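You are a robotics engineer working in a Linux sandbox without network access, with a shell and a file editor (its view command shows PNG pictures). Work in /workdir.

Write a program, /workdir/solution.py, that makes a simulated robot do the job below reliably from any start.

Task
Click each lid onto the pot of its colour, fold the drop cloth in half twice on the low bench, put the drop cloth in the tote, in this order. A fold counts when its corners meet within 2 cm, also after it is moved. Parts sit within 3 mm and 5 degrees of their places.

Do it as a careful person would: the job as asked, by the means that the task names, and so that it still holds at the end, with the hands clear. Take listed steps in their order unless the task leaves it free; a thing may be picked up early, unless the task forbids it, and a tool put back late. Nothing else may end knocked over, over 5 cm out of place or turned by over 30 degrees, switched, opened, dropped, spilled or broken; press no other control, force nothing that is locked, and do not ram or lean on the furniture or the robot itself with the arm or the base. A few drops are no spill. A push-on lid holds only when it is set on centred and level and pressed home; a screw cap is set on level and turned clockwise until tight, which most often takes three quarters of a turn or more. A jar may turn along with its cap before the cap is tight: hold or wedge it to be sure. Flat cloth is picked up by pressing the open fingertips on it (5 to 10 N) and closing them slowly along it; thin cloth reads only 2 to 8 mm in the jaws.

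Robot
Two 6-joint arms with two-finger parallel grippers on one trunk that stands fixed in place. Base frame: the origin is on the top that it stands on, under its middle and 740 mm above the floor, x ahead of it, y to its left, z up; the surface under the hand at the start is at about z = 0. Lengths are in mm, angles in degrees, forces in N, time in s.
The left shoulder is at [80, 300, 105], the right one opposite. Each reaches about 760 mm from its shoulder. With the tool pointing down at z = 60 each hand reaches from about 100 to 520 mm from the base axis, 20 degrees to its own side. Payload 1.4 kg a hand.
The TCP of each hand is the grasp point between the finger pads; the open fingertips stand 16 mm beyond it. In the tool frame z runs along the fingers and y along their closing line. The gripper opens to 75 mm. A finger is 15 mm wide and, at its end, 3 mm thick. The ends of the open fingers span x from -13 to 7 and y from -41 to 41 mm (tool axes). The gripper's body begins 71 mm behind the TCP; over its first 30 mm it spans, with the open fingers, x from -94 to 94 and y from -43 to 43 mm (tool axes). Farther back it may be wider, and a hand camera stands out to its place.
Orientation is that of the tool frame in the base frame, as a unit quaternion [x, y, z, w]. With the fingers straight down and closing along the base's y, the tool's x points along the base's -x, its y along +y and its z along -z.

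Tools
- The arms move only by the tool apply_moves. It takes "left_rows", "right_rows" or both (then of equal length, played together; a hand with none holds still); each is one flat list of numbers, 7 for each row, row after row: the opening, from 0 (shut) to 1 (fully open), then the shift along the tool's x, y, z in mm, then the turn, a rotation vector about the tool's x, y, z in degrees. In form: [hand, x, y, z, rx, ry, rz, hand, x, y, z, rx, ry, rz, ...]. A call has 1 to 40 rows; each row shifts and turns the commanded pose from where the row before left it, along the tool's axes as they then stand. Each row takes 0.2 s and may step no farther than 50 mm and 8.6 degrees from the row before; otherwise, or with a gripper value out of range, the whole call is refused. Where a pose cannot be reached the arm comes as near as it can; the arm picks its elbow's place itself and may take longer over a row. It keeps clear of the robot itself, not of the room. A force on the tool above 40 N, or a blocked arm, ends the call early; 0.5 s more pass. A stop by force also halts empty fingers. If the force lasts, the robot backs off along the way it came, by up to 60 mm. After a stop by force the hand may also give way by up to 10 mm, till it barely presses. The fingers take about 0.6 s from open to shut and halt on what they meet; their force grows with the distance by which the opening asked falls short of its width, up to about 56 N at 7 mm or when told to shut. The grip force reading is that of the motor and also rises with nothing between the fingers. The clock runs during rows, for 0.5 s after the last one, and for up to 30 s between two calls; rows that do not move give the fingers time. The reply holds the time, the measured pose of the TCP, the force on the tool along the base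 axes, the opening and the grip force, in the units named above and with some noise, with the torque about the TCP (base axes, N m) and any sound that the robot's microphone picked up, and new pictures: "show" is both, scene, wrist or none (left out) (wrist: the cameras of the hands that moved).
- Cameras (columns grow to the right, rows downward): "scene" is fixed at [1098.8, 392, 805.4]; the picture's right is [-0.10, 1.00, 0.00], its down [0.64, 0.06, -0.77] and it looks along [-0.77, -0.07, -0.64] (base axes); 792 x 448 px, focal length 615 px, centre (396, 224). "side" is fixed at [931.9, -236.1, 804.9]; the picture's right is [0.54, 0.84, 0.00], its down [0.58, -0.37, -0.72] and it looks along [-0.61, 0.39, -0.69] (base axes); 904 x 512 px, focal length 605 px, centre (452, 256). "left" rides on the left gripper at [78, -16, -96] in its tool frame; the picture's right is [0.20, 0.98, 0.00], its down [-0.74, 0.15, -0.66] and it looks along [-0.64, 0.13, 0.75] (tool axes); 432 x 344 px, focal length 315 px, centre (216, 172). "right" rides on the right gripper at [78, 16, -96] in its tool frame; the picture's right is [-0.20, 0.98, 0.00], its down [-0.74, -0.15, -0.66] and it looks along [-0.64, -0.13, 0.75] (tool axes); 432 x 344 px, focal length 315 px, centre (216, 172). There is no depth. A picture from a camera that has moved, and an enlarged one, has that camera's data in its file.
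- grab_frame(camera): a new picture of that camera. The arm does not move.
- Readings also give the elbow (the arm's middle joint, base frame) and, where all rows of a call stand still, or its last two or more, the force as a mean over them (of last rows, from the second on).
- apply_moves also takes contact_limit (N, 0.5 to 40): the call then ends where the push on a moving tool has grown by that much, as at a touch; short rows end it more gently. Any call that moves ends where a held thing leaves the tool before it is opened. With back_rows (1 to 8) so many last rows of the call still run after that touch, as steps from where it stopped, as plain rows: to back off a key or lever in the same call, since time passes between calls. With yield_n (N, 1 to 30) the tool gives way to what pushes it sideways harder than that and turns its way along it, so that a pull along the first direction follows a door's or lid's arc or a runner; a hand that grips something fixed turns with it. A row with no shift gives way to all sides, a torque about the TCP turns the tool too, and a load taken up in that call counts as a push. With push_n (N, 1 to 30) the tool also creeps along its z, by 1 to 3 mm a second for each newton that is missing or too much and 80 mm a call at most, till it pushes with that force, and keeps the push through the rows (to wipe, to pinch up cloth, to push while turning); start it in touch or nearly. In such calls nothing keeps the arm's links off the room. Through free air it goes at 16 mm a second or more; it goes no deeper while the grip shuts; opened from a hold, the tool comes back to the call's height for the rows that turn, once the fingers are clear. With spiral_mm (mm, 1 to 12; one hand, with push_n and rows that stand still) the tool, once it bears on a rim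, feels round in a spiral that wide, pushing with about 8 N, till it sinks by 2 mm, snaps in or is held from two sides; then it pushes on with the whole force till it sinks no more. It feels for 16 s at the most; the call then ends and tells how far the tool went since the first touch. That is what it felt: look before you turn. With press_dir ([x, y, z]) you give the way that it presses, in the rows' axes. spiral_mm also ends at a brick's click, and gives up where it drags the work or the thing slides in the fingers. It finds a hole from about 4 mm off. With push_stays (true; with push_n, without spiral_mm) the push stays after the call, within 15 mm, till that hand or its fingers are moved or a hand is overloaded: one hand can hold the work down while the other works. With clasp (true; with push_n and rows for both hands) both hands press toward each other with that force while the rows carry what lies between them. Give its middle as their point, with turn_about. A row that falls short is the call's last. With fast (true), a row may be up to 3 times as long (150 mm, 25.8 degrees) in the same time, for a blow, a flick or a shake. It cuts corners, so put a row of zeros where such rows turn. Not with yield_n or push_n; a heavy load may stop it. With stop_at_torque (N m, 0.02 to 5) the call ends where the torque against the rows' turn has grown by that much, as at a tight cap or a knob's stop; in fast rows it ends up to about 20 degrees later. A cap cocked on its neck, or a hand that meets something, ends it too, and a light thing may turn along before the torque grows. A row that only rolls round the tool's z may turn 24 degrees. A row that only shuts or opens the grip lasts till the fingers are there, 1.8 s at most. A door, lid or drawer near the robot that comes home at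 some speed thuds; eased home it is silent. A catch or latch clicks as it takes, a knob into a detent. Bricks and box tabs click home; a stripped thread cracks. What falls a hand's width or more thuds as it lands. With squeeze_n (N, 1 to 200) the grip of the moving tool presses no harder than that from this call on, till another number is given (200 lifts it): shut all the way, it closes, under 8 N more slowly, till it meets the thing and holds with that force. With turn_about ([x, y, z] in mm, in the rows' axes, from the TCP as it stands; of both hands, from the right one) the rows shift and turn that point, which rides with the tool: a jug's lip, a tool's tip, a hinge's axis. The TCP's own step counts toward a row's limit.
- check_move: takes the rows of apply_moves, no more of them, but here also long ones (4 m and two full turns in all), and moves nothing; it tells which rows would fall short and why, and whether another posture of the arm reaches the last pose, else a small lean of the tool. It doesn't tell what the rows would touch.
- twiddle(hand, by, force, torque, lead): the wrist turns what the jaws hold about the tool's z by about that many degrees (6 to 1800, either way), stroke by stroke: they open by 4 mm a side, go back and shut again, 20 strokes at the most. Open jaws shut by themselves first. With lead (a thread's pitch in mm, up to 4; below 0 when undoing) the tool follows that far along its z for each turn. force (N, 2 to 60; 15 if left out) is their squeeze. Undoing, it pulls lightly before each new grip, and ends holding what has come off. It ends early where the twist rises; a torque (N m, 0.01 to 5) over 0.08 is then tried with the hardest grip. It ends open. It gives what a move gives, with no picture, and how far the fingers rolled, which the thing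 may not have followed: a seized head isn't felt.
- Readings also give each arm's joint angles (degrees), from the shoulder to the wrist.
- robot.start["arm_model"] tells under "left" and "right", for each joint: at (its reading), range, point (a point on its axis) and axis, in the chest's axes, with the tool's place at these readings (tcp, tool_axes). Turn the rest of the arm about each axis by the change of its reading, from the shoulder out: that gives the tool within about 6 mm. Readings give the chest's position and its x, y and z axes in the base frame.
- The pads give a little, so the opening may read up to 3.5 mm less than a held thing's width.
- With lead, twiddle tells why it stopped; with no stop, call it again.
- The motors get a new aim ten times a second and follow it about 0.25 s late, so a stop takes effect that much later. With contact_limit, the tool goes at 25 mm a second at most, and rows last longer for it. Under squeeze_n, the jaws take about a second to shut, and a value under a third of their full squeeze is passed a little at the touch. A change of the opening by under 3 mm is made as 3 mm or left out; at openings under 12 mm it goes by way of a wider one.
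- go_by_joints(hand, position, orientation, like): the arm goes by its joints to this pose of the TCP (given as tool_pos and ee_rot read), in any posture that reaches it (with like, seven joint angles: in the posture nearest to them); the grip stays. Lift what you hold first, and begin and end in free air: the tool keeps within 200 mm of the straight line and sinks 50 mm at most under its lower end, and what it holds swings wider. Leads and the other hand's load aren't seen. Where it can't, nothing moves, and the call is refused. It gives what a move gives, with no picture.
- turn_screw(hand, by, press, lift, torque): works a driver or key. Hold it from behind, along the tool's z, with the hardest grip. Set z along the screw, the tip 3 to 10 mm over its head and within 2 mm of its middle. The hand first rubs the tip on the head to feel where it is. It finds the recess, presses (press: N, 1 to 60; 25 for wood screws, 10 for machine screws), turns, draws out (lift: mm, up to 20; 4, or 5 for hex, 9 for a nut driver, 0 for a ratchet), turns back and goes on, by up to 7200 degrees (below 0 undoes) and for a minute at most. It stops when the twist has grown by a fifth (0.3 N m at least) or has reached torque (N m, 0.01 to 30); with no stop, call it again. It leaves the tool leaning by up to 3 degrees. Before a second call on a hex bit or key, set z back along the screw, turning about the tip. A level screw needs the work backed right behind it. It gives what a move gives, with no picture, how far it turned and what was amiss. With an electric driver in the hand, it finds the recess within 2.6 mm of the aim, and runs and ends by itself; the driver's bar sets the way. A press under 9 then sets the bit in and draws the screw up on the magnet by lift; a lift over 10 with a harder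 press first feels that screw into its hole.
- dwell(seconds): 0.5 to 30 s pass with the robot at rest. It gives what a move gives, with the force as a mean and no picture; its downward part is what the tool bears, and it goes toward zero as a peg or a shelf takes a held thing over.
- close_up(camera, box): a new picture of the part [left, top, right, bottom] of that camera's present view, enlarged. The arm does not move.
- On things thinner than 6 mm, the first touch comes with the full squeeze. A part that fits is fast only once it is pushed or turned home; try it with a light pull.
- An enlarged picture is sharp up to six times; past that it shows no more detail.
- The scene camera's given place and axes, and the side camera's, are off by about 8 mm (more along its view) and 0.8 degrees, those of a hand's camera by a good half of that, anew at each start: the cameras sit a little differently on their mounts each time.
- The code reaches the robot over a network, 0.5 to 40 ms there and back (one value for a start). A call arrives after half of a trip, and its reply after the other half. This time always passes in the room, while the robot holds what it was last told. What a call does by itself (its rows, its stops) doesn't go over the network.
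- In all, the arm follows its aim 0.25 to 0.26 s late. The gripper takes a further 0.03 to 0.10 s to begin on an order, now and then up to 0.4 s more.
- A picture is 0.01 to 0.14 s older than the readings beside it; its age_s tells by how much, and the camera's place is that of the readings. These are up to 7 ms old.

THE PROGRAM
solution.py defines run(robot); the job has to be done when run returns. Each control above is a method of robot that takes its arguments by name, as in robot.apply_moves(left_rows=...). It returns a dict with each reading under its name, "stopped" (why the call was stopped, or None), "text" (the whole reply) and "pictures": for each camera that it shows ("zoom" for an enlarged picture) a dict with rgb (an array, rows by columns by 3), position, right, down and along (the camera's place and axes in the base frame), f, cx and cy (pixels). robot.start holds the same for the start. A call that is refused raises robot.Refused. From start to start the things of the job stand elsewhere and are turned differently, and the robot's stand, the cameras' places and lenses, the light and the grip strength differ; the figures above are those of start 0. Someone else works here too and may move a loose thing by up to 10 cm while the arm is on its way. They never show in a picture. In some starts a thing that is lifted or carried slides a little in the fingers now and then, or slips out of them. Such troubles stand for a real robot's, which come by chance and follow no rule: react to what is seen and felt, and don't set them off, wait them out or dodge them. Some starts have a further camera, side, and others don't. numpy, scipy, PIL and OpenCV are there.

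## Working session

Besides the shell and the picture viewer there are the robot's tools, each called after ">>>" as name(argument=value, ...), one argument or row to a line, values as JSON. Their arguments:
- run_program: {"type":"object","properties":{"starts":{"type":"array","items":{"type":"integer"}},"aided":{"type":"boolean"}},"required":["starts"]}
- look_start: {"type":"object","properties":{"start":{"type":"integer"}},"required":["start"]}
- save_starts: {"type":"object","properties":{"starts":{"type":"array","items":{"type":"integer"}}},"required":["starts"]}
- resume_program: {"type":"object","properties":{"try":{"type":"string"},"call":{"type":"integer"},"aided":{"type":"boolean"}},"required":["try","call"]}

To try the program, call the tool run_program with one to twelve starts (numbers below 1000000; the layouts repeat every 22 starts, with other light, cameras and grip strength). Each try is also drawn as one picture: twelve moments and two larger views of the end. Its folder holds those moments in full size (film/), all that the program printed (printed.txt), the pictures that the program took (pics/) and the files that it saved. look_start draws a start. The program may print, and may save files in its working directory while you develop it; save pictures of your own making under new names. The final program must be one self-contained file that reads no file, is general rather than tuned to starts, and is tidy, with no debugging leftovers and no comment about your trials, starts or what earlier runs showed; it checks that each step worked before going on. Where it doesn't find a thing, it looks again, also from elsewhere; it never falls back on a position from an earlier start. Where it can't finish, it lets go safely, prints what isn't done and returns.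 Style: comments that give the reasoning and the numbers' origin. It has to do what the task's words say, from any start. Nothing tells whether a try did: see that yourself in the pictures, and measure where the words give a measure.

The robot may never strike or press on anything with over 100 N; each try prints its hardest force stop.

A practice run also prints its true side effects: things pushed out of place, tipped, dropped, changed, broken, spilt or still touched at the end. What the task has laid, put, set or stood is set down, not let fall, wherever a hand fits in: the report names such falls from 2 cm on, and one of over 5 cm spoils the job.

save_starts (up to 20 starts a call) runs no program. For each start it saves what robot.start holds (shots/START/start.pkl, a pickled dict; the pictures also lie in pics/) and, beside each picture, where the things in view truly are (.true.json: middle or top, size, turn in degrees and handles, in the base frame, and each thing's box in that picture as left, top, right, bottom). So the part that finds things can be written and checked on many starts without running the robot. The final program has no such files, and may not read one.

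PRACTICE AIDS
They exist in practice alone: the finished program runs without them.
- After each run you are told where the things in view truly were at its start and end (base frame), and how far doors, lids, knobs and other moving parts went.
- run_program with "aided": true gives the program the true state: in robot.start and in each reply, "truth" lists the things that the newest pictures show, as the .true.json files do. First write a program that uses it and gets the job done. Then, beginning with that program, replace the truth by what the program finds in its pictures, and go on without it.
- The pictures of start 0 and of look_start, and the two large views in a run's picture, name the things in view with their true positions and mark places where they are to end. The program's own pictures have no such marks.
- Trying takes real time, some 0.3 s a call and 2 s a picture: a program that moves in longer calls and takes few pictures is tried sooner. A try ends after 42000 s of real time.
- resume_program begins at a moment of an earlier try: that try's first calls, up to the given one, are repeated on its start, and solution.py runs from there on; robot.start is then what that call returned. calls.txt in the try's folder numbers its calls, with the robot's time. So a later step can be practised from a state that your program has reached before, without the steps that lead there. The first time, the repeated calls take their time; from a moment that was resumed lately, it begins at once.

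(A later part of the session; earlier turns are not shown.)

View /workdir/view/a.png

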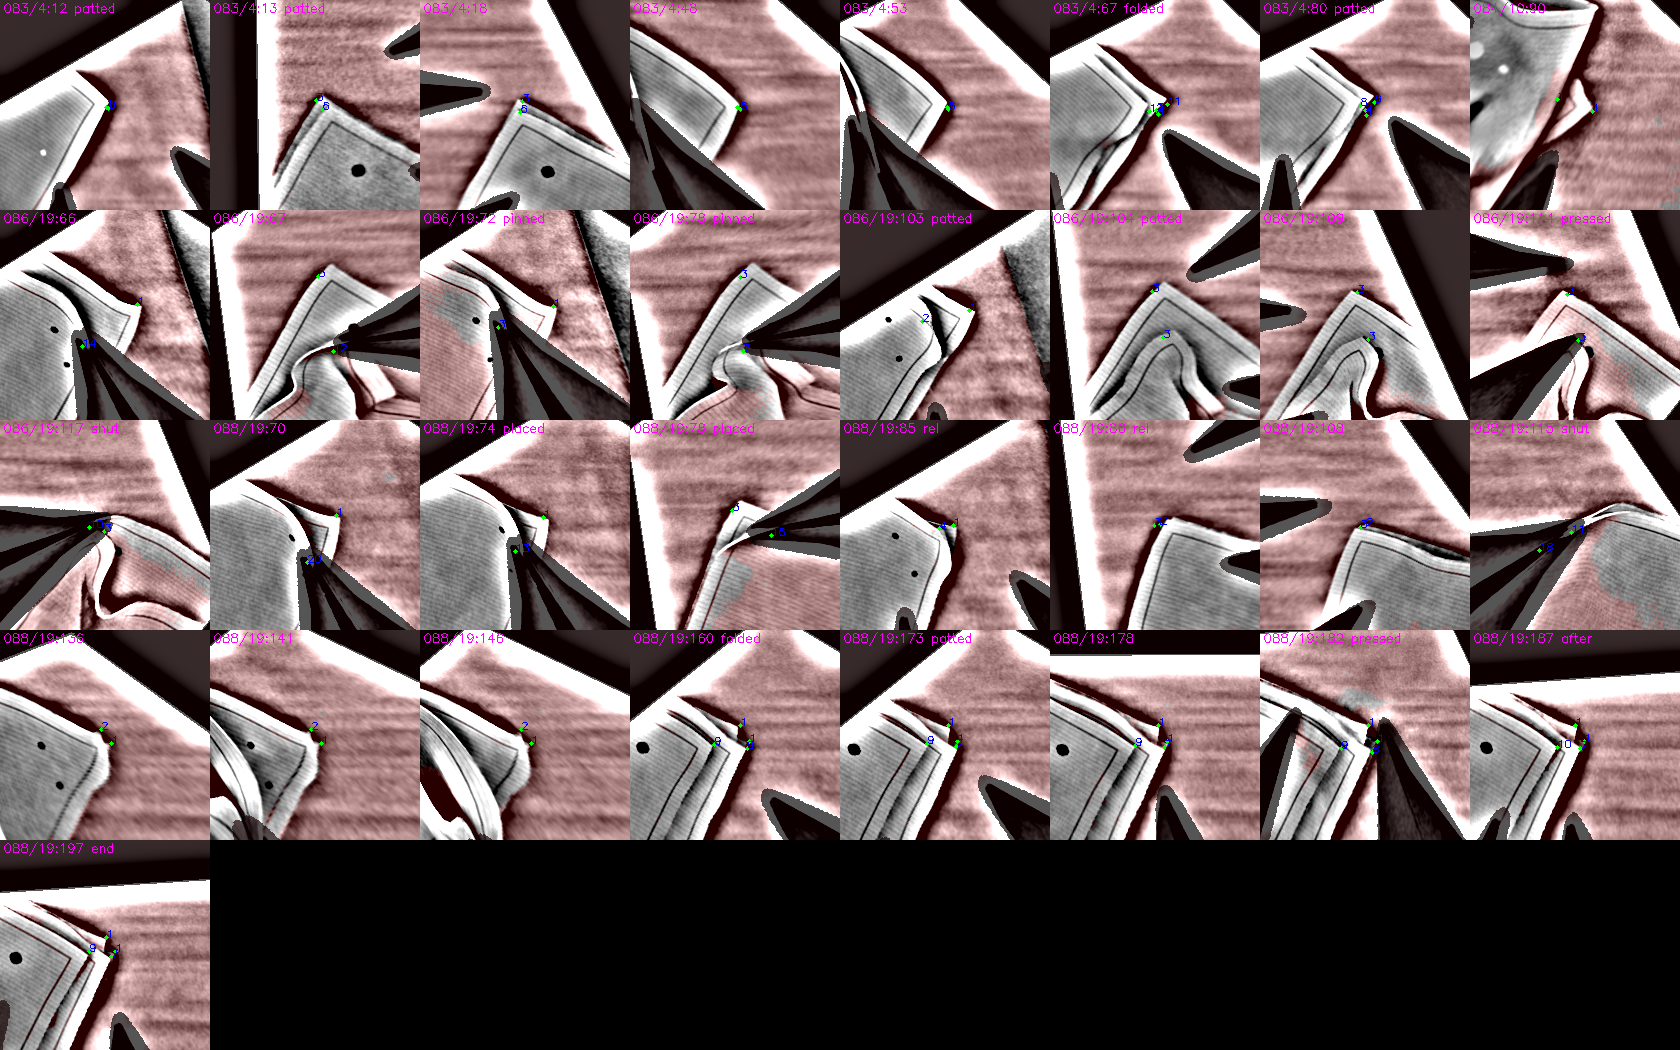

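```bash
cd /workdir; for s in 7 15 19 1 14; do echo "== $s"; grep -E ': clear |rim |   ! ' runs/085_start$s/notes.txt | tail -n 9 | cut -c1-110 | tr '\n' '|'; echo; python3 - <<E
import pickle
f=open('/workdir/runs/085_start$s/replies.pkl','rb');n=-1;last=None
while True:
    try: name,k,r=pickle.load(f)
    except EOFError: break
    n+=1
    for t in r.get('truth') or []:
        if t['name']=='tote':
            v=[round(x) for x in t.get('centre',t.get('middle',[0]))]+[round(t.get('yaw',t.get('turn',0)))]
            if not last or max(abs(a-b) for a,b in zip(v,last))>3: print(n,v,end=' ');last=v
print()
E
done; sed -n '/    def hand_shot/,/    def [a-z_]*(self.*:$/p' src/d_survey.py | head -30; grep -n 'def ' src/d_survey.py
```

```text
== 7
687: clear 55.93|690: clear 33.12|693: clear 15.32|696: clear 38.80|699: clear 29.57|702: clear 19.09|707: rim 63 [38 39 40 41 42 43 44 45 46 47 48 49 50 51 52 53 54 55 56 57 58 59 60 61 62 63 64 65 66 67 68 69 7|712: rim 64 [38 39 40 41 42 43 44 45 46 47 48 49 50 51 52 53 54 55 56 57 58 59 60 61 62 63 64 65 66 67 68 69 7|724: rim 92 [33 34 35 36 37 38 39 48 49 50 51 52 53 54 55 56 57 58 59 60 61 62 63 64 65 66 67 68 69 70 71 72 7|
0 [0, 80] 0 [346, 700, 30, 80] 1 [0, 80] 30 [346, 700, 30, 80] 31 [0, 80] 31 [346, 700, 30, 80] 32 [0, 80] 32 [346, 700, 30, 80] 33 [0, 80] 33 [346, 700, 30, 80] 34 [0, 80] 34 [346, 700, 30, 80] 35 [0, 80] 35 [346, 700, 30, 80] 36 [0, 80] 36 [346, 700, 30, 80] 37 [0, 80] 37 [346, 700, 30, 80] 38 [0, 80] 38 [346, 700, 30, 80] 39 [0, 80] 39 [346, 700, 30, 80] 40 [0, 80] 59 [346, 700, 30, 80] 60 [0, 80] 60 [346, 700, 30, 80] 61 [0, 80] 61 [346, 700, 30, 80] 62 [0, 80] 62 [346, 700, 30, 80] 63 [0, 80] 63 [346, 700, 30, 80] 64 [0, 80] 64 [346, 700, 30, 80] 65 [0, 80] 74 [346, 700, 30, 80] 75 [0, 80] 75 [346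, 700, 30, 80] 76 [0, 80] 76 [346, 700, 30, 80] 77 [0, 80] 77 [346, 700, 30, 80] 78 [0, 80] 78 [346, 700, 30, 80] 79 [0, 80] 79 [346, 700, 30, 80] 80 [0, 80] 80 [346, 700, 30, 80] 81 [0, 80] 81 [346, 700, 30, 80] 82 [0, 80] 82 [346, 700, 30, 80] 83 [0, 80] 83 [346, 700, 30, 80] 84 [0, 80] 84 [346, 700, 30, 80] 85 [0, 80] 85 [346, 700, 30, 80] 86 [0, 80] 86 [346, 700, 30, 80] 87 [0, 80] 87 [346, 700, 30, 80] 88 [0, 80] 101 [346, 700, 30, 80] 102 [0, 80] 102 [346, 700, 30, 80] 103 [0, 80] 103 [346, 700, 30, 80] 104 [0, 80] 104 [346, 700, 30, 80] 105 [0, 80] 105 [346, 700, 30, 80] 106 [0, 80] 106 [346, 700, 30, 80] 107 [0, 80] 107 [346, 700, 30, 80] 108 [0, 80] 108 [346, 700, 30, 80] 109 [0, 80] 109 [346, 700, 30, 80] 110 [0, 80] 110 [346, 700, 30, 80] 111 [0, 80] 111 [346, 700, 30, 80] 112 [0, 80] 112 [346, 700, 30, 80] 113 [0, 80] 113 [346, 700, 30, 80] 114 [0, 80] 114 [346, 700, 30, 80] 115 [0, 80] 115 [346, 700, 30, 80] 116 [0, 80] 125 [346, 700, 30, 80] 126 [0, 80] 126 [346, 700, 30, 80] 127 [0, 80] 127 [346, 700, 30, 80] 128 [0, 80] 128 [346, 700, 30, 80] 129 [0, 80] 129 [346, 700, 30, 80] 130 [0, 80] 130 [346, 700, 30, 80] 131 [0, 80] 131 [346, 700, 30, 80] 132 [0, 80] 132 [346, 700, 30, 80] 133 [0, 80] 133 [346, 700, 30, 80] 134 [0, 80] 134 [346, 700, 30, 80] 135 [0, 80] 135 [346, 700, 30, 80] 136 [0, 80] 136 [346, 700, 30, 80] 137 [0, 80] 137 [346, 700, 30, 80] 138 [0, 80] 138 [346, 700, 30, 80] 139 [0, 80] 139 [346, 700, 30, 80] 140 [0, 80] 140 [346, 700, 30, 80] 141 [0, 80] 141 [346, 700, 30, 80] 142 [0, 80] 142 [346, 700, 30, 80] 143 [0, 80] 143 [346, 700, 30, 80] 144 [0, 80] 144 [346, 700, 30, 80] 145 [0, 80] 145 [346, 700, 30, 80] 146 [0, 80] 146 [346, 700, 30, 80] 147 [0, 80] 147 [346, 700, 30, 80] 148 [0, 80] 148 [346, 700, 30, 80] 149 [0, 80] 149 [346, 700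, 30, 80] 150 [0, 80] 150 [346, 700, 30, 80] 151 [0, 80] 151 [346, 700, 30, 80] 152 [0, 80] 152 [346, 700, 30, 80] 153 [0, 80] 153 [346, 700, 30, 80] 154 [0, 80] 154 [346, 700, 30, 80] 155 [0, 80] 155 [346, 700, 30, 80] 156 [0, 80] 156 [346, 700, 30, 80] 157 [0, 80] 157 [346, 700, 30, 80] 158 [0, 80] 172 [346, 700, 30, 80] 173 [0, 80] 173 [346, 700, 30, 80] 174 [0, 80] 174 [346, 700, 30, 80] 175 [0, 80] 175 [346, 700, 30, 80] 176 [0, 80] 176 [346, 700, 30, 80] 177 [0, 80] 177 [346, 700, 30, 80] 178 [0, 80] 178 [346, 700, 30, 80] 179 [0, 80] 179 [346, 700, 30, 80] 180 [0, 80] 180 [346, 700, 30, 80] 181 [0, 80] 181 [346, 700, 30, 80] 182 [0, 80] 182 [346, 700, 30, 80] 183 [0, 80] 183 [346, 700, 30, 80] 184 [0, 80] 184 [346, 700, 30, 80] 185 [0, 80] 185 [346, 700, 30, 80] 186 [0, 80] 186 [346, 700, 30, 80] 187 [0, 80] 187 [346, 700, 30, 80] 188 [0, 80] 188 [346, 700, 30, 80] 189 [0, 80] 189 [346, 700, 30, 80] 190 [0, 80] 190 [346, 700, 30, 80] 191 [0, 80] 191 [346, 700, 30, 80] 192 [0, 80] 192 [346, 700, 30, 80] 193 [0, 80] 193 [346, 700, 30, 80] 194 [0, 80] 194 [346, 700, 30, 80] 195 [0, 80] 195 [346, 700, 30, 80] 196 [0, 80] 196 [346, 700, 30, 80] 197 [0, 80] 197 [346, 700, 30, 80] 198 [0, 80] 198 [346, 700, 30, 80] 199 [0, 80] 199 [346, 700, 30, 80] 200 [0, 80] 200 [346, 700, 30, 80] 201 [0, 80] 201 [346, 700, 30, 80] 202 [0, 80] 202 [346, 700, 30, 80] 203 [0, 80] 203 [346, 700, 30, 80] 204 [0, 80] 204 [346, 700, 30, 80] 205 [0, 80] 205 [346, 700, 30, 80] 206 [0, 80] 206 [346, 700, 30, 80] 207 [0, 80] 210 [346, 700, 30, 80] 211 [0, 80] 211 [346, 700, 30, 80] 212 [0, 80] 212 [346, 700, 30, 80] 213 [0, 80] 213 [346, 700, 30, 80] 214 [0, 80] 214 [346, 700, 30, 80] 215 [0, 80] 215 [346, 700, 30, 80] 216 [0, 80] 222 [346, 700, 30, 80] 223 [0, 80] 223 [346, 700, 30, 80] 224 [0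, 80] 224 [346, 700, 30, 80] 225 [0, 80] 225 [346, 700, 30, 80] 226 [0, 80] 226 [346, 700, 30, 80] 227 [0, 80] 227 [344, 701, 30, 80] 228 [0, 80] 228 [342, 703, 30, 80] 229 [0, 80] 229 [341, 704, 30, 80] 230 [0, 80] 230 [341, 704, 30, 80] 231 [0, 80] 231 [339, 706, 30, 80] 232 [0, 80] 232 [339, 706, 30, 80] 233 [0, 80] 233 [339, 706, 30, 80] 234 [0, 80] 234 [339, 706, 30, 80] 235 [0, 80] 235 [339, 706, 30, 80] 236 [0, 80] 261 [339, 706, 30, 80] 262 [0, 80] 262 [339, 706, 30, 80] 263 [0, 80] 263 [339, 706, 30, 80] 264 [0, 80] 264 [339, 706, 30, 80] 265 [0, 80] 265 [339, 706, 30, 80] 266 [0, 80] 266 [339, 706, 30, 80] 267 [0, 80] 267 [339, 706, 30, 80] 268 [0, 80] 268 [339, 706, 30, 80] 269 [0, 80] 269 [339, 706, 30, 80] 270 [0, 80] 270 [339, 706, 30, 80] 271 [0, 80] 271 [339, 706, 30, 80] 272 [0, 80] 272 [339, 706, 30, 80] 273 [0, 80] 273 [339, 706, 30, 80] 274 [0, 80] 277 [339, 706, 30, 80] 278 [0, 80] 278 [339, 706, 30, 80] 279 [0, 80] 279 [339, 706, 30, 80] 280 [0, 80] 283 [339, 706, 30, 80] 284 [0, 80] 284 [339, 706, 30, 80] 285 [0, 80] 285 [339, 706, 30, 80] 286 [0, 80] 286 [339, 706, 30, 80] 287 [0, 80] 287 [339, 706, 30, 80] 288 [0, 80] 288 [339, 706, 30, 80] 289 [0, 80] 289 [339, 706, 30, 80] 290 [0, 80] 290 [339, 706, 30, 80] 291 [0, 80] 291 [339, 706, 30, 80] 292 [0, 80] 292 [339, 706, 30, 80] 293 [0, 80] 293 [339, 706, 30, 80] 294 [0, 80] 309 [339, 706, 30, 80] 310 [0, 80] 310 [339, 706, 30, 80] 311 [0, 80] 311 [339, 706, 30, 80] 312 [0, 80] 312 [339, 706, 30, 80] 313 [0, 80] 313 [339, 706, 30, 80] 314 [0, 80] 314 [339, 706, 30, 80] 315 [0, 80] 315 [339, 706, 30, 80] 316 [0, 80] 316 [339, 706, 30, 80] 317 [0, 80] 317 [339, 706, 30, 80] 318 [0, 80] 318 [339, 706, 30, 80] 319 [0, 80] 319 [339, 706, 30, 80] 320 [0, 80] 320 [339, 706, 30, 80] 321 [0, 80] 321 [339,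 706, 30, 80] 322 [0, 80] 322 [339, 706, 30, 80] 323 [0, 80] 323 [339, 706, 30, 80] 324 [0, 80] 324 [339, 706, 30, 80] 325 [0, 80] 325 [339, 706, 30, 80] 326 [0, 80] 326 [339, 706, 30, 80] 327 [0, 80] 327 [339, 706, 30, 80] 328 [0, 80] 328 [339, 706, 30, 80] 329 [0, 80] 329 [339, 706, 30, 80] 330 [0, 80] 330 [339, 706, 30, 80] 331 [0, 80] 331 [339, 706, 30, 80] 332 [0, 80] 332 [339, 706, 30, 80] 333 [0, 80] 333 [339, 706, 30, 80] 334 [0, 80] 334 [339, 706, 30, 80] 335 [0, 80] 335 [339, 706, 30, 80] 336 [0, 80] 336 [339, 706, 30, 80] 337 [0, 80] 337 [339, 706, 30, 80] 338 [0, 80] 338 [339, 706, 30, 80] 339 [0, 80] 339 [339, 706, 30, 80] 340 [0, 80] 340 [339, 706, 30, 80] 341 [0, 80] 341 [339, 706, 30, 80] 342 [0, 80] 342 [339, 706, 30, 80] 343 [0, 80] 343 [339, 706, 30, 80] 344 [0, 80] 344 [339, 706, 30, 80] 345 [0, 80] 345 [339, 706, 30, 80] 346 [0, 80] 346 [339, 706, 30, 80] 347 [0, 80] 350 [339, 706, 30, 80] 351 [0, 80] 351 [339, 706, 30, 80] 352 [0, 80] 352 [339, 706, 30, 80] 353 [0, 80] 353 [339, 706, 30, 80] 354 [0, 80] 354 [339, 706, 30, 80] 355 [0, 80] 355 [339, 707, 30, 80] 356 [0, 80] 359 [339, 707, 30, 80] 360 [0, 80] 360 [339, 707, 30, 80] 361 [0, 80] 361 [339, 707, 30, 80] 362 [0, 80] 365 [339, 707, 30, 80] 366 [0, 80] 366 [339, 707, 30, 80] 367 [0, 80] 367 [339, 707, 30, 80] 368 [0, 80] 368 [339, 707, 30, 80] 369 [0, 80] 369 [339, 707, 30, 80] 370 [0, 80] 370 [339, 707, 30, 80] 371 [0, 80] 371 [339, 707, 30, 80] 372 [0, 80] 372 [339, 707, 30, 80] 373 [0, 80] 373 [339, 707, 30, 80] 374 [0, 80] 374 [339, 707, 30, 80] 375 [0, 80] 375 [339, 707, 30, 80] 376 [0, 80] 376 [339, 707, 30, 80] 377 [0, 80] 392 [339, 707, 30, 80] 393 [0, 80] 393 [339, 707, 30, 80] 394 [0, 80] 394 [339, 707, 30, 80] 395 [0, 80] 395 [339, 707, 30, 80] 396 [0, 80] 409 [339, 707, 30, 80] 410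 [0, 80] 410 [339, 707, 30, 80] 411 [0, 80] 411 [339, 707, 30, 80] 412 [0, 80] 412 [339, 707, 30, 80] 413 [0, 80] 413 [339, 707, 30, 80] 414 [0, 80] 414 [339, 707, 30, 80] 415 [0, 80] 415 [339, 707, 30, 80] 416 [0, 80] 416 [339, 707, 30, 80] 417 [0, 80] 417 [339, 707, 30, 80] 418 [0, 80] 418 [339, 707, 30, 80] 419 [0, 80] 422 [339, 707, 30, 80] 423 [0, 80] 423 [339, 707, 30, 80] 424 [0, 80] 424 [339, 707, 30, 80] 425 [0, 80] 425 [339, 707, 30, 80] 426 [0, 80] 426 [339, 707, 30, 80] 427 [0, 80] 427 [339, 707, 30, 80] 428 [0, 80] 428 [339, 707, 30, 80] 429 [0, 80] 429 [339, 707, 30, 80] 430 [0, 80] 430 [339, 707, 30, 80] 431 [0, 80] 431 [339, 707, 30, 80] 432 [0, 80] 432 [339, 707, 30, 80] 433 [0, 80] 433 [339, 707, 30, 80] 434 [0, 80] 434 [339, 707, 30, 80] 435 [0, 80] 435 [339, 707, 30, 80] 436 [0, 80] 436 [339, 707, 30, 80] 437 [0, 80] 437 [339, 707, 30, 80] 438 [0, 80] 438 [339, 707, 30, 80] 439 [0, 80] 439 [339, 707, 30, 80] 440 [0, 80] 454 [339, 707, 30, 80] 455 [0, 80] 455 [339, 707, 30, 80] 456 [0, 80] 456 [339, 707, 30, 80] 457 [0, 80] 457 [339, 707, 30, 80] 458 [0, 80] 458 [339, 707, 30, 80] 459 [0, 80] 459 [339, 707, 30, 80] 460 [0, 80] 460 [339, 707, 30, 80] 461 [0, 80] 461 [339, 707, 30, 80] 462 [0, 80] 462 [339, 707, 30, 80] 463 [0, 80] 463 [339, 707, 30, 80] 464 [0, 80] 464 [339, 707, 30, 80] 465 [0, 80] 465 [339, 707, 30, 80] 466 [0, 80] 466 [339, 707, 30, 80] 467 [0, 80] 467 [339, 707, 30, 80] 468 [0, 80] 468 [339, 707, 30, 80] 469 [0, 80] 469 [339, 707, 30, 80] 470 [0, 80] 470 [339, 707, 30, 80] 471 [0, 80] 487 [339, 707, 30, 80] 488 [0, 80] 488 [339, 707, 30, 80] 489 [0, 80] 489 [339, 707, 30, 80] 490 [0, 80] 490 [339, 707, 30, 80] 491 [0, 80] 491 [339, 707, 30, 80] 492 [0, 80] 492 [339, 707, 30, 80] 493 [0, 80] 493 [339, 707, 30, 80] 494 [0, 80] 494 [339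, 707, 30, 80] 495 [0, 80] 495 [339, 707, 30, 80] 496 [0, 80] 496 [339, 707, 30, 80] 497 [0, 80] 497 [339, 707, 30, 80] 498 [0, 80] 498 [339, 707, 30, 80] 499 [0, 80] 499 [339, 707, 30, 80] 500 [0, 80] 500 [339, 707, 30, 80] 501 [0, 80] 501 [339, 707, 30, 80] 502 [0, 80] 502 [339, 707, 30, 80] 503 [0, 80] 503 [339, 707, 30, 80] 504 [0, 80] 504 [339, 707, 30, 80] 505 [0, 80] 505 [339, 707, 30, 80] 506 [0, 80] 506 [339, 707, 30, 80] 507 [0, 80] 525 [339, 707, 30, 80] 526 [0, 80] 526 [339, 707, 30, 80] 527 [0, 80] 527 [339, 707, 30, 80] 528 [0, 80] 528 [339, 707, 30, 80] 529 [0, 80] 529 [339, 707, 30, 80] 530 [0, 80] 530 [339, 707, 30, 80] 531 [0, 80] 531 [339, 707, 30, 80] 532 [0, 80] 532 [339, 707, 30, 80] 533 [0, 80] 533 [339, 707, 30, 80] 534 [0, 80] 534 [339, 707, 30, 80] 535 [0, 80] 535 [339, 707, 30, 80] 536 [0, 80] 536 [339, 707, 30, 80] 537 [0, 80] 537 [339, 707, 30, 80] 538 [0, 80] 538 [339, 707, 30, 80] 539 [0, 80] 539 [339, 707, 30, 80] 540 [0, 80] 540 [339, 707, 30, 80] 541 [0, 80] 541 [339, 707, 30, 80] 542 [0, 80] 542 [339, 707, 30, 80] 543 [0, 80] 543 [339, 707, 30, 80] 544 [0, 80] 544 [339, 707, 30, 80] 545 [0, 80] 545 [339, 707, 30, 80] 546 [0, 80] 546 [339, 707, 30, 80] 547 [0, 80] 547 [339, 707, 30, 80] 548 [0, 80] 548 [339, 707, 30, 80] 549 [0, 80] 549 [339, 707, 30, 80] 550 [0, 80] 550 [339, 707, 30, 80] 551 [0, 80] 551 [339, 707, 30, 80] 552 [0, 80] 552 [339, 707, 30, 80] 553 [0, 80] 553 [339, 707, 30, 80] 554 [0, 80] 554 [339, 707, 30, 80] 555 [0, 80] 555 [339, 707, 30, 80] 556 [0, 80] 556 [339, 707, 30, 80] 557 [0, 80] 557 [339, 707, 30, 80] 558 [0, 80] 558 [339, 707, 30, 80] 559 [0, 80] 559 [339, 707, 30, 80] 560 [0, 80] 560 [339, 707, 30, 80] 561 [0, 80] 561 [339, 707, 30, 80] 562 [0, 80] 562 [339, 707, 30, 80] 563 [0, 80] 563 [339, 707, 30, 80] 564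 [0, 80] 564 [339, 707, 30, 80] 565 [0, 80] 574 [339, 707, 30, 80] 575 [0, 80] 575 [339, 707, 30, 80] 576 [0, 80] 576 [339, 707, 30, 80] 577 [0, 80] 577 [339, 707, 30, 80] 578 [0, 80] 578 [339, 707, 30, 80] 579 [0, 80] 579 [339, 707, 30, 80] 580 [0, 80] 580 [339, 707, 30, 80] 581 [0, 80] 581 [339, 707, 30, 80] 582 [0, 80] 582 [339, 707, 30, 80] 583 [0, 80] 583 [339, 707, 30, 80] 584 [0, 80] 584 [339, 707, 30, 80] 585 [0, 80] 585 [339, 707, 30, 80] 586 [0, 80] 586 [339, 707, 30, 80] 587 [0, 80] 587 [339, 707, 30, 80] 588 [0, 80] 588 [339, 707, 30, 80] 589 [0, 80] 589 [339, 707, 30, 80] 590 [0, 80] 590 [339, 707, 30, 80] 591 [0, 80] 591 [339, 707, 30, 80] 592 [0, 80] 592 [339, 707, 30, 80] 593 [0, 80] 593 [339, 707, 30, 80] 594 [0, 80] 594 [339, 707, 30, 80] 595 [0, 80] 595 [339, 707, 30, 80] 596 [0, 80] 596 [339, 707, 30, 80] 597 [0, 80] 597 [339, 707, 30, 80] 598 [0, 80] 598 [339, 707, 30, 80] 599 [0, 80] 599 [339, 707, 30, 80] 600 [0, 80] 600 [339, 707, 30, 80] 601 [0, 80] 601 [339, 707, 30, 80] 602 [0, 80] 602 [339, 707, 30, 80] 603 [0, 80] 603 [339, 707, 30, 80] 604 [0, 80] 604 [339, 707, 30, 80] 605 [0, 80] 643 [339, 707, 30, 80] 644 [0, 80] 644 [339, 707, 30, 80] 645 [0, 80] 645 [339, 707, 30, 80] 646 [0, 80] 646 [339, 707, 30, 80] 647 [0, 80] 647 [339, 707, 30, 80] 648 [0, 80] 648 [339, 707, 30, 80] 649 [0, 80] 649 [339, 707, 30, 80] 650 [0, 80] 650 [339, 707, 30, 80] 651 [0, 80] 651 [339, 707, 30, 80] 652 [0, 80] 652 [339, 707, 30, 80] 653 [0, 80] 653 [339, 707, 30, 80] 654 [0, 80] 654 [339, 707, 30, 80] 655 [0, 80] 655 [339, 707, 30, 80] 656 [0, 80] 656 [339, 707, 30, 80] 657 [0, 80] 657 [339, 707, 30, 80] 658 [0, 80] 658 [339, 707, 30, 80] 659 [0, 80] 659 [339, 707, 30, 80] 660 [0, 80] 660 [339, 707, 30, 80] 661 [0, 80] 661 [339, 707, 30, 80] 662 [0, 80] 662 [339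, 707, 30, 80] 663 [0, 80] 663 [339, 707, 30, 80] 664 [0, 80] 664 [339, 707, 30, 80] 665 [0, 80] 665 [339, 707, 30, 80] 666 [0, 80] 666 [339, 707, 30, 80] 667 [0, 80] 667 [339, 707, 30, 80] 668 [0, 80] 668 [339, 707, 30, 80] 669 [0, 80] 669 [339, 707, 30, 80] 670 [0, 80] 670 [339, 707, 30, 80] 671 [0, 80] 671 [339, 707, 30, 80] 672 [0, 80] 672 [339, 707, 30, 80] 673 [0, 80] 673 [339, 707, 30, 80] 674 [0, 80] 674 [339, 707, 30, 80] 675 [0, 80] 675 [339, 707, 30, 80] 676 [0, 80] 676 [339, 707, 30, 80] 677 [0, 80] 688 [339, 707, 30, 80] 689 [0, 80] 689 [339, 707, 30, 80] 690 [0, 80] 690 [339, 707, 30, 80] 691 [0, 80] 691 [339, 707, 30, 80] 692 [0, 80] 692 [339, 707, 30, 80] 693 [0, 80] 693 [339, 707, 30, 80] 694 [0, 80] 694 [339, 707, 30, 80] 695 [0, 80] 695 [339, 707, 30, 80] 696 [0, 80] 696 [339, 707, 30, 80] 697 [0, 83] 697 [341, 734, 30, 83] 698 [0, 83] 698 [341, 734, 30, 83] 699 [0, 83] 699 [341, 734, 30, 83] 700 [0, 92] 700 [354, 786, 30, 92] 701 [0, 92] 701 [354, 786, 30, 92] 702 [0, 92] 702 [354, 786, 30, 92] 703 [0, 94] 703 [358, 796, 30, 94] 704 [0, 94] 704 [358, 796, 30, 94] 705 [0, 94] 705 [358, 796, 30, 94] 706 [0, 94] 706 [358, 796, 30, 94] 707 [0, 94] 707 [358, 796, 30, 94] 708 [0, 94] 708 [358, 796, 30, 94] 709 [0, 94] 709 [358, 796, 30, 94] 710 [0, 94] 710 [358, 796, 30, 94] 711 [0, 94] 711 [358, 796, 30, 94] 712 [0, 94] 712 [358, 796, 30, 94] 713 [0, 94] 713 [358, 796, 30, 94] 714 [0, 94] 714 [358, 796, 30, 94] 715 [0, 94] 715 [358, 796, 30, 94] 716 [0, 94] 716 [358, 796, 30, 94] 717 [0, 94] 717 [358, 796, 30, 94] 718 [0, 94] 718 [358, 796, 30, 94] 719 [0, 94] 719 [358, 796, 30, 94] 720 [0, 94] 720 [358, 796, 30, 94] 721 [0, 94] 721 [358, 796, 30, 94] 722 [0, 94] 722 [358, 796, 30, 94] 723 [0, 94] 723 [358, 796, 30, 94] 724 [0, 94] 724 [358, 796, 30, 94] 
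< truncated lines 4-15 >
... [0, 91] 84 [470, 280, 30, 91] 85 [0, 91] 85 [470, 280, 30, 91] 86 [0, 91] 86 [470, 280, 30, 91] 87 [0, 91] 87 [470, 280, 30, 91] 88 [0, 91] 88 [470, 280, 30, 91] 89 [0, 91] 89 [470, 280, 30, 91] 90 [0, 91] 90 [470, 280, 30, 91] 91 [0, 91] 91 [470, 280, 30, 91] 92 [0, 91] 92 [470, 280, 30, 91] 93 [0, 91] 93 [470, 280, 30, 91] 94 [0, 91] 94 [470, 280, 30, 91] 95 [0, 91] 95 [470, 280, 30, 91] 96 [0, 91] 96 [470, 280, 30, 91] 97 [0, 91] 97 [470, 280, 30, 91] 98 [0, 91] 98 [470, 280, 30, 91] 99 [0, 91] 99 [470, 280, 30, 91] 100 [0, 91] 100 [470, 280, 30, 91] 101 [0, 91] 101 [470, 280, 30, 91] 102 [0, 91] 102 [470, 280, 30, 91] 103 [0, 91] 116 [470, 280, 30, 91] 117 [0, 91] 117 [470, 280, 30, 91] 118 [0, 91] 118 [470, 280, 30, 91] 119 [0, 91] 119 [470, 280, 30, 91] 120 [0, 91] 120 [470, 280, 30, 91] 121 [0, 91] 121 [470, 280, 30, 91] 122 [0, 91] 122 [470, 280, 30, 91] 123 [0, 91] 123 [470, 280, 30, 91] 124 [0, 91] 124 [470, 280, 30, 91] 125 [0, 91] 125 [470, 280, 30, 91] 126 [0, 91] 126 [470, 280, 30, 91] 127 [0, 91] 127 [470, 280, 30, 91] 128 [0, 91] 128 [470, 280, 30, 91] 129 [0, 91] 129 [470, 280, 30, 91] 130 [0, 91] 130 [470, 280, 30, 91] 131 [0, 91] 131 [470, 280, 30, 91] 132 [0, 91] 132 [470, 280, 30, 91] 133 [0, 91] 148 [470, 280, 30, 91] 149 [0, 91] 149 [470, 280, 30, 91] 150 [0, 91] 150 [470, 280, 30, 91] 151 [0, 91] 151 [470, 280, 30, 91] 152 [0, 91] 152 [470, 280, 30, 91] 153 [0, 91] 153 [470, 280, 30, 91] 154 [0, 91] 154 [470, 280, 30, 91] 155 [0, 91] 155 [470, 280, 30, 91] 156 [0, 91] 156 [470, 280, 30, 91] 157 [0, 91] 157 [470, 280, 30, 91] 158 [0, 91] 158 [470, 280, 30, 91] 159 [0, 91] 159 [470, 280, 30, 91] 160 [0, 91] 160 [470, 280, 30, 91] 161 [0, 91] 161 [470, 280, 30, 91] 162 [0, 91] 162 [470, 280, 30, 91] 163 [0, 91] 163 [470,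 280, 30, 91] 164 [0, 91] 164 [470, 280, 30, 91] 165 [0, 91] 165 [470, 280, 30, 91] 166 [0, 91] 166 [470, 280, 30, 91] 167 [0, 91] 167 [470, 280, 30, 91] 168 [0, 91] 168 [470, 280, 30, 91] 169 [0, 91] 169 [470, 280, 30, 91] 170 [0, 91] 170 [470, 280, 30, 91] 171 [0, 91] 171 [470, 280, 30, 91] 172 [0, 91] 172 [470, 280, 30, 91] 173 [0, 91] 173 [470, 280, 30, 91] 174 [0, 91] 174 [470, 280, 30, 91] 175 [0, 91] 175 [470, 280, 30, 91] 176 [0, 91] 176 [470, 280, 30, 91] 177 [0, 91] 177 [470, 280, 30, 91] 178 [0, 91] 178 [470, 280, 30, 91] 179 [0, 91] 179 [470, 280, 30, 91] 180 [0, 91] 180 [470, 280, 30, 91] 181 [0, 91] 181 [470, 280, 30, 91] 182 [0, 91] 182 [470, 280, 30, 91] 183 [0, 91] 183 [470, 280, 30, 91] 184 [0, 91] 184 [470, 280, 30, 91] 185 [0, 91] 185 [470, 280, 30, 91] 186 [0, 91] 186 [470, 280, 30, 91] 187 [0, 91] 187 [470, 280, 30, 91] 188 [0, 91] 188 [470, 280, 30, 91] 189 [0, 91] 189 [470, 280, 30, 91] 190 [0, 91] 190 [470, 280, 30, 91] 191 [0, 91] 191 [470, 280, 30, 91] 192 [0, 91] 192 [470, 280, 30, 91] 193 [0, 91] 193 [470, 280, 30, 91] 194 [0, 91] 194 [470, 280, 30, 91] 195 [0, 91] 195 [470, 280, 30, 91] 196 [0, 91] 196 [470, 280, 30, 91] 197 [0, 91] 197 [470, 280, 30, 91] 198 [0, 91] 198 [470, 280, 30, 91] 199 [0, 91] 199 [470, 280, 30, 91] 200 [0, 91] 200 [470, 280, 30, 91] 201 [0, 91] 201 [470, 280, 30, 91] 202 [0, 91] 202 [470, 280, 30, 91] 203 [0, 91] 203 [470, 280, 30, 91] 204 [0, 91] 204 [470, 280, 30, 91] 205 [0, 91] 205 [470, 280, 30, 91] 206 [0, 91] 206 [470, 280, 30, 91] 207 [0, 91] 207 [470, 280, 30, 91] 208 [0, 91] 208 [470, 280, 30, 91] 209 [0, 91] 209 [470, 280, 30, 91] 210 [0, 91] 210 [470, 280, 30, 91] 211 [0, 91] 211 [470, 280, 30, 91] 212 [0, 91] 212 [470, 280, 30, 91] 213 [0, 91] 213 [470, 280, 30, 91] 214 [0, 91] 214 [470, 280, 30, 91] 215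 [0, 91] 215 [470, 280, 30, 91] 216 [0, 91] 216 [470, 280, 30, 91] 217 [0, 91] 233 [470, 280, 30, 91] 234 [0, 91] 234 [470, 280, 30, 91] 235 [0, 91] 235 [470, 280, 30, 91] 236 [0, 91] 236 [470, 280, 30, 91] 237 [0, 91] 237 [470, 280, 30, 91] 238 [0, 91] 238 [470, 280, 30, 91] 239 [0, 91] 239 [470, 280, 30, 91] 240 [0, 91] 240 [470, 280, 30, 91] 241 [0, 91] 241 [470, 280, 30, 91] 242 [0, 91] 242 [470, 280, 30, 91] 243 [0, 91] 243 [470, 280, 30, 91] 244 [0, 91] 244 [470, 280, 30, 91] 245 [0, 91] 245 [470, 280, 30, 91] 246 [0, 91] 246 [470, 280, 30, 91] 247 [0, 91] 247 [470, 280, 30, 91] 248 [0, 91] 248 [470, 280, 30, 91] 249 [0, 91] 249 [470, 280, 30, 91] 250 [0, 91] 250 [470, 280, 30, 91] 251 [0, 91] 263 [470, 280, 30, 91] 264 [0, 91] 264 [470, 280, 30, 91] 265 [0, 91] 265 [470, 280, 30, 91] 266 [0, 91] 266 [470, 280, 30, 91] 267 [0, 91] 267 [470, 280, 30, 91] 268 [0, 91] 268 [470, 280, 30, 91] 269 [0, 91] 269 [470, 280, 30, 91] 270 [0, 91] 270 [470, 280, 30, 91] 271 [0, 91] 271 [470, 280, 30, 91] 272 [0, 91] 272 [470, 280, 30, 91] 273 [0, 91] 273 [470, 280, 30, 91] 274 [0, 91] 274 [470, 280, 30, 91] 275 [0, 91] 275 [470, 280, 30, 91] 276 [0, 91] 276 [470, 280, 30, 91] 277 [0, 91] 277 [470, 280, 30, 91] 278 [0, 91] 278 [470, 280, 30, 91] 279 [0, 91] 279 [470, 280, 30, 91] 280 [0, 91] 280 [470, 280, 30, 91] 281 [0, 91] 304 [470, 280, 30, 91] 305 [0, 91] 305 [470, 280, 30, 91] 306 [0, 91] 306 [470, 280, 30, 91] 307 [0, 91] 307 [470, 280, 30, 91] 308 [0, 91] 308 [470, 280, 30, 91] 309 [0, 91] 309 [470, 280, 30, 91] 310 [0, 91] 310 [470, 280, 30, 91] 311 [0, 91] 311 [470, 280, 30, 91] 312 [0, 91] 312 [470, 280, 30, 91] 313 [0, 91] 313 [470, 280, 30, 91] 314 [0, 91] 314 [470, 280, 30, 91] 315 [0, 91] 315 [470, 280, 30, 91] 316 [0, 91] 316 [470, 280, 30, 91] 317 [0, 91] 317 [470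, 280, 30, 91] 318 [0, 91] 318 [470, 280, 30, 91] 319 [0, 91] 319 [470, 280, 30, 91] 320 [0, 91] 320 [470, 280, 30, 91] 321 [0, 91] 321 [470, 280, 30, 91] 322 [0, 91] 335 [470, 280, 30, 91] 336 [0, 91] 336 [470, 280, 30, 91] 337 [0, 91] 337 [470, 280, 30, 91] 338 [0, 91] 338 [470, 280, 30, 91] 339 [0, 91] 339 [470, 280, 30, 91] 340 [0, 91] 340 [470, 280, 30, 91] 341 [0, 91] 341 [470, 280, 30, 91] 342 [0, 91] 342 [470, 280, 30, 91] 343 [0, 91] 343 [470, 280, 30, 91] 344 [0, 91] 344 [470, 280, 30, 91] 345 [0, 91] 345 [470, 280, 30, 91] 346 [0, 91] 346 [470, 280, 30, 91] 347 [0, 91] 347 [470, 280, 30, 91] 348 [0, 91] 348 [470, 280, 30, 91] 349 [0, 91] 349 [470, 280, 30, 91] 350 [0, 91] 354 [470, 280, 30, 91] 355 [0, 91] 355 [470, 280, 30, 91] 356 [0, 91] 356 [470, 280, 30, 91] 357 [0, 91] 357 [470, 280, 30, 91] 358 [0, 91] 358 [470, 280, 30, 91] 359 [0, 91] 359 [470, 280, 30, 91] 360 [0, 91] 360 [470, 280, 30, 91] 361 [0, 91] 361 [470, 280, 30, 91] 362 [0, 91] 362 [470, 280, 30, 91] 363 [0, 91] 363 [470, 280, 30, 91] 364 [0, 91] 364 [470, 280, 30, 91] 365 [0, 91] 365 [470, 280, 30, 91] 366 [0, 91] 366 [470, 280, 30, 91] 367 [0, 91] 367 [470, 280, 30, 91] 368 [0, 91] 368 [470, 280, 30, 91] 369 [0, 91] 369 [470, 280, 30, 91] 370 [0, 91] 370 [470, 280, 30, 91] 371 [0, 91] 371 [470, 280, 30, 91] 372 [0, 91] 372 [470, 280, 30, 91] 373 [0, 91] 373 [470, 280, 30, 91] 374 [0, 91] 374 [470, 280, 30, 91] 375 [0, 91] 375 [470, 280, 30, 91] 376 [0, 91] 376 [470, 280, 30, 91] 377 [0, 91] 377 [470, 280, 30, 91] 378 [0, 91] 378 [470, 280, 30, 91] 379 [0, 91] 379 [470, 280, 30, 91] 380 [0, 91] 380 [470, 280, 30, 91] 381 [0, 91] 381 [470, 280, 30, 91] 382 [0, 91] 382 [470, 280, 30, 91] 383 [0, 91] 383 [470, 280, 30, 91] 384 [0, 91] 384 [470, 280, 30, 91] 385 [0, 91] 385 [470, 280, 30, 91] 386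 [0, 91] 386 [470, 280, 30, 91] 387 [0, 91] 387 [470, 280, 30, 91] 388 [0, 91] 388 [470, 280, 30, 91] 389 [0, 91] 389 [470, 280, 30, 91] 390 [0, 91] 390 [470, 280, 30, 91] 391 [0, 91] 391 [470, 280, 30, 91] 392 [0, 91] 392 [470, 280, 30, 91] 393 [0, 91] 393 [470, 280, 30, 91] 394 [0, 91] 394 [470, 280, 30, 91] 395 [0, 91] 395 [470, 280, 30, 91] 396 [0, 91] 400 [470, 280, 30, 91] 401 [0, 91] 401 [470, 280, 30, 91] 402 [0, 91] 402 [470, 280, 30, 91] 403 [0, 91] 403 [470, 280, 30, 91] 404 [0, 91] 404 [470, 280, 30, 91] 405 [0, 91] 405 [470, 280, 30, 91] 406 [0, 91] 406 [470, 280, 30, 91] 407 [0, 91] 407 [470, 280, 30, 91] 408 [0, 91] 408 [470, 280, 30, 91] 409 [0, 91] 409 [470, 280, 30, 91] 410 [0, 91] 410 [470, 280, 30, 91] 411 [0, 91] 411 [470, 280, 30, 91] 412 [0, 91] 412 [470, 280, 30, 91] 413 [0, 91] 413 [470, 280, 30, 91] 414 [0, 91] 414 [470, 280, 30, 91] 415 [0, 91] 415 [470, 280, 30, 91] 416 [0, 91] 416 [470, 280, 30, 91] 417 [0, 91] 417 [470, 280, 30, 91] 418 [0, 91] 418 [470, 280, 30, 91] 419 [0, 91] 419 [470, 280, 30, 91] 420 [0, 91] 420 [470, 280, 30, 91] 421 [0, 91] 421 [470, 280, 30, 91] 422 [0, 91] 422 [470, 280, 30, 91] 423 [0, 91] 423 [470, 280, 30, 91] 424 [0, 91] 424 [470, 280, 30, 91] 425 [0, 91] 425 [470, 280, 30, 91] 426 [0, 91] 426 [470, 280, 30, 91] 427 [0, 91] 427 [470, 280, 30, 91] 428 [0, 91] 428 [470, 280, 30, 91] 429 [0, 91] 429 [470, 280, 30, 91] 430 [0, 91] 430 [470, 280, 30, 91] 431 [0, 91] 431 [470, 280, 30, 91] 432 [0, 91] 432 [470, 280, 30, 91] 433 [0, 91] 433 [470, 280, 30, 91] 434 [0, 91] 434 [470, 280, 30, 91] 435 [0, 91] 435 [470, 280, 30, 91] 436 [0, 91] 436 [470, 280, 30, 91] 437 [0, 91] 437 [470, 280, 30, 91] 438 [0, 91] 438 [470, 280, 30, 91] 439 [0, 91] 439 [470, 280, 30, 91] 440 [0, 91] 440 [470, 280, 30, 91] 441 [0, 91] 441 [470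, 280, 30, 91] 442 [0, 91] 442 [470, 280, 30, 91] 443 [0, 91] 443 [470, 280, 30, 91] 444 [0, 91] 444 [470, 280, 30, 91] 445 [0, 91] 445 [470, 280, 30, 91] 446 [0, 91] 446 [470, 280, 30, 91] 447 [0, 91] 447 [470, 280, 30, 91] 448 [0, 91] 448 [470, 280, 30, 91] 449 [0, 91] 449 [470, 280, 30, 91] 450 [0, 91] 450 [470, 280, 30, 91] 451 [0, 91] 451 [470, 280, 30, 91] 452 [0, 91] 452 [470, 280, 30, 91] 453 [0, 91] 453 [470, 280, 30, 91] 454 [0, 91] 454 [470, 280, 30, 91] 455 [0, 91] 455 [470, 280, 30, 91] 456 [0, 91] 456 [470, 280, 30, 91] 457 [0, 91] 457 [470, 280, 30, 91] 458 [0, 91] 458 [470, 280, 30, 91] 459 [0, 91] 459 [470, 280, 30, 91] 460 [0, 91] 460 [470, 280, 30, 91] 461 [0, 91] 461 [470, 280, 30, 91] 462 [0, 91] 462 [470, 280, 30, 91] 463 [0, 91] 463 [470, 280, 30, 91] 464 [0, 91] 464 [470, 280, 30, 91] 465 [0, 91] 465 [470, 280, 30, 91] 466 [0, 91] 466 [470, 280, 30, 91] 467 [0, 91] 467 [470, 280, 30, 91] 468 [0, 91] 468 [470, 280, 30, 91] 469 [0, 91] 469 [470, 280, 30, 91] 470 [0, 91] 470 [470, 280, 30, 91] 471 [0, 91] 471 [470, 280, 30, 91] 472 [0, 91] 472 [470, 280, 30, 91] 473 [0, 91] 473 [470, 280, 30, 91] 474 [0, 91] 474 [470, 280, 30, 91] 475 [0, 91] 475 [470, 280, 30, 91] 476 [0, 91] 476 [470, 280, 30, 91] 477 [0, 91] 477 [470, 280, 30, 91] 478 [0, 91] 478 [470, 280, 30, 91] 479 [0, 91] 479 [470, 280, 30, 91] 480 [0, 91] 480 [470, 280, 30, 91] 481 [0, 91] 481 [470, 280, 30, 91] 482 [0, 91] 482 [470, 280, 30, 91] 483 [0, 91] 483 [470, 280, 30, 91] 484 [0, 91] 484 [470, 280, 30, 91] 485 [0, 91] 485 [470, 280, 30, 91] 486 [0, 91] 486 [470, 280, 30, 91] 487 [0, 91] 487 [470, 280, 30, 91] 488 [0, 91] 488 [470, 280, 30, 91] 489 [0, 91] 489 [470, 280, 30, 91] 490 [0, 91] 490 [470, 280, 30, 91] 491 [0, 91] 491 [470, 280, 30, 91] 492 [0, 91] 492 [470, 280, 30, 91] 493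 [0, 91] 493 [470, 280, 30, 91] 494 [0, 91] 494 [470, 280, 30, 91] 495 [0, 91] 495 [470, 280, 30, 91] 496 [0, 91] 496 [470, 280, 30, 91] 497 [0, 91] 497 [470, 280, 30, 91] 498 [0, 91] 498 [470, 280, 30, 91] 499 [0, 91] 499 [470, 280, 30, 91] 500 [0, 91] 500 [470, 280, 30, 91] 501 [0, 91] 501 [470, 280, 30, 91] 502 [0, 91] 502 [470, 280, 30, 91] 503 [0, 91] 503 [470, 280, 30, 91] 504 [0, 91] 504 [470, 280, 30, 91] 505 [0, 91] 505 [470, 280, 30, 91] 506 [0, 91] 506 [470, 280, 30, 91] 507 [0, 91] 507 [470, 280, 30, 91] 508 [0, 91] 508 [470, 280, 30, 91] 509 [0, 91] 509 [470, 280, 30, 91] 510 [0, 91] 510 [470, 280, 30, 91] 511 [0, 91] 511 [470, 280, 30, 91] 512 [0, 91] 512 [470, 280, 30, 91] 513 [0, 91] 513 [470, 280, 30, 91] 514 [0, 91] 514 [470, 280, 30, 91] 515 [0, 91] 515 [470, 280, 30, 91] 516 [0, 91] 516 [470, 280, 30, 91] 517 [0, 91] 517 [470, 280, 30, 91] 518 [0, 91] 518 [470, 280, 30, 91] 519 [0, 91] 519 [470, 280, 30, 91] 520 [0, 91] 520 [470, 280, 30, 91] 521 [0, 91] 521 [470, 280, 30, 91] 522 [0, 91] 522 [470, 280, 30, 91] 523 [0, 91] 523 [470, 280, 30, 91] 524 [0, 91] 524 [470, 280, 30, 91] 525 [0, 91] 525 [470, 280, 30, 91] 526 [0, 91] 526 [470, 280, 30, 91] 527 [0, 91] 527 [470, 280, 30, 91] 528 [0, 91] 528 [470, 280, 30, 91] 529 [0, 91] 529 [470, 280, 30, 91] 530 [0, 91] 530 [470, 280, 30, 91] 531 [0, 91] 531 [470, 280, 30, 91] 532 [0, 91] 532 [470, 280, 30, 91] 533 [0, 91] 533 [470, 280, 30, 91] 534 [0, 91] 534 [470, 280, 30, 91] 535 [0, 91] 535 [470, 280, 30, 91] 536 [0, 91] 536 [470, 280, 30, 91] 537 [0, 91] 537 [470, 280, 30, 91] 538 [0, 91] 538 [470, 280, 30, 91] 539 [0, 91] 539 [470, 280, 30, 91] 540 [0, 91] 540 [470, 280, 30, 91] 541 [0, 91] 541 [470, 280, 30, 91] 542 [0, 91] 542 [470, 280, 30, 91] 543 [0, 91] 543 [470, 280, 30, 91] 544 [0, 91] 544 [470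, 280, 30, 91] 545 [0, 91] 545 [470, 280, 30, 91] 546 [0, 91] 546 [470, 280, 30, 91] 547 [0, 91] 547 [470, 280, 30, 91] 548 [0, 91] 548 [470, 280, 30, 91] 549 [0, 91] 549 [470, 280, 30, 91] 550 [0, 91] 550 [470, 280, 30, 91] 551 [0, 91] 551 [470, 280, 30, 91] 552 [0, 91] 552 [470, 280, 30, 91] 553 [0, 91] 553 [470, 280, 30, 91] 554 [0, 91] 554 [470, 280, 30, 91] 555 [0, 91] 555 [470, 280, 30, 91] 556 [0, 91] 556 [470, 280, 30, 91] 557 [0, 91] 557 [470, 280, 30, 91] 
    def hand_shot(self, arm):
        """A row at rest lets the arm settle, and gives picture and readings together."""
        self.take(self.robot.apply_moves(**{arm.name + "_rows": [arm.grip] + [0.0] * 6},
                                         show="wrist"))
        return HandShot(self.reply["pictures"][arm.name], arm, self.other(arm))

    def blocked(self, arm, q, points):
16:    def distance(points):
23:    def __init__(self, shot):
27:    def place(self):
31:    def axes(self):
35:    def twists(self):
41:def sight_fingers(shots):
66:def densest(shots, colours, size):
78:def square_round(centre, half, step, z):
83:def quality(sightings):
93:def trace(shots, body, known, reach):
101:def seek(shots, colour, kind, places, known):
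128:def seek_tote(shot, around):
140:    def __init__(self, robot):
153:    def bodies(self):
159:    def fixed_shots(self, points=None):
176:    def hand_shot(self, arm):
182:    def blocked(self, arm, q, points):
193:    def park(self, points, arms=None):
211:    def refit(self, rounds=3):
216:    def align(self, shot, reach, others=()):
235:    def discover(self, shots, around, span=260):
249:    def add_shot(self, shot, reach, around):
258:    def viewpoints(self, arm, targets, count):
284:    def calibrate(self, arm, board):
304:    def rematch(self, shots):
312:    def find_lids(self, shots):
324:    def find_tote(self, around):
340:    def survey(self):
365:    def board_pose(self):
375:    def look_again(self, arm):
```

```bash
cd /workdir; cp -r src bak/src_088; cat > /tmp/e.py <<'E'
from sub import *
sub('src/g_chart.py','''    def best_fits(self, apexes''','''    def top_corner(self, outline):
        """The corner of a stack's top layer, or None where it is curled up or far off. Of all the
        dark lines there, its two stitch lines are the innermost."""
        steps = np.arange(-6, 85, 0.5)
        right, left = (Corner(UP, outline.inward).edge(side)[0] for side in (-1, 1))
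        points = outline.place + steps[:, None, None] * right + steps[:, None] * left
        apart = max(2.0, 2.2 * self.shot.mm_per_pixel(outline.place))
        lengths, slants = np.arange(4, 61), np.arange(-18, 19, 3) * DEG
        lines = np.zeros((len(slants), 121, 121))
        for line, slant in zip(lines, slants):
            line[60 + lengths, 60 + np.rint(lengths * np.tan(slant)).astype(int)] = 1 / len(lengths)
        fits = []
        for across, order in ((left, (0, 1)), (right, (1, 0))):
            middle, *sides = (self.at(self.light, points + k * apart * across) for k in (0, -1, 1))
            dark = np.clip((np.minimum(*sides) - middle) / 0.035, 0, 1) * self.at(self.seen, points)
            dark = maximum_filter1d(dark, 3, order[1])
            fits.append([cv2.filter2D(dark, -1, line.transpose(order), borderType=cv2.BORDER_CONSTANT)
                         for line in lines])
        fit = np.max(fits, 1).min(0)
        peaks = (fit >= cv2.dilate(fit, np.ones((9, 9)))) & (fit > max(0.62, 0.8 * fit.max()))
        note('top fit', fit.max(), fit[peaks] * 100)
        if not peaks.any():
            return None
        i, j = max(np.argwhere(peaks), key=sum)
        slant = slants[np.argmax(np.array(fits)[:, :, i, j], 1)]
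        inward = outline.inward + (slant[0] - slant[1]) / 2
        return Corner(points[i, j] - HEM * np.sqrt(2) * along(inward), inward)

    def best_fits(self, apexes''')
E
PYTHONPATH=. python3 /tmp/e.py; python3 build.py exp/util.py; cd dev; cat > stt.py <<'E'
from stv import *
import lib,time
lib.note=lambda *a:None
ims=[];free=lambda q:np.full(q.shape[:-1],99.)
for s,ks in items():
    if s.tag in ('pinned','shut','placed','pressed'): continue
    c=s.corners[ks];p=at_height(c[c[:,2].argmin()],0);z=2.7*len(ks)-1
    ch=Chart(s,p,90,free,0.75);H=np.arange(0,360,10)*DEG
    f=ch.corner_fits(square_round(p,14,2,1.0),H,np.arange(7,56,4));o=ch.stack(Corner(p,H[f.max(1).argmax()]),25)
    if not o: continue
    t0=time.time();t=Chart(s,p,90,free,0.5,z).top_corner(o);dt=time.time()-t0
    im,px=draw(s,ks,W=170)
    cv2.circle(im,px(o.place),4,(255,255,0),1)
    if t:
        for side in (-1,1): cv2.line(im,px(at_height(t.place,z)),px(at_height(t.place+15*t.edge(side)[0],z)),(0,200,255),1)
    ims.append(im)
print(dt);sheet(ims,9,'/workdir/view/a.png')
E
python3 stt.py 2>&1 | tail -n 5 | cut -c1-200
```

```text
0.15691733360290527
```

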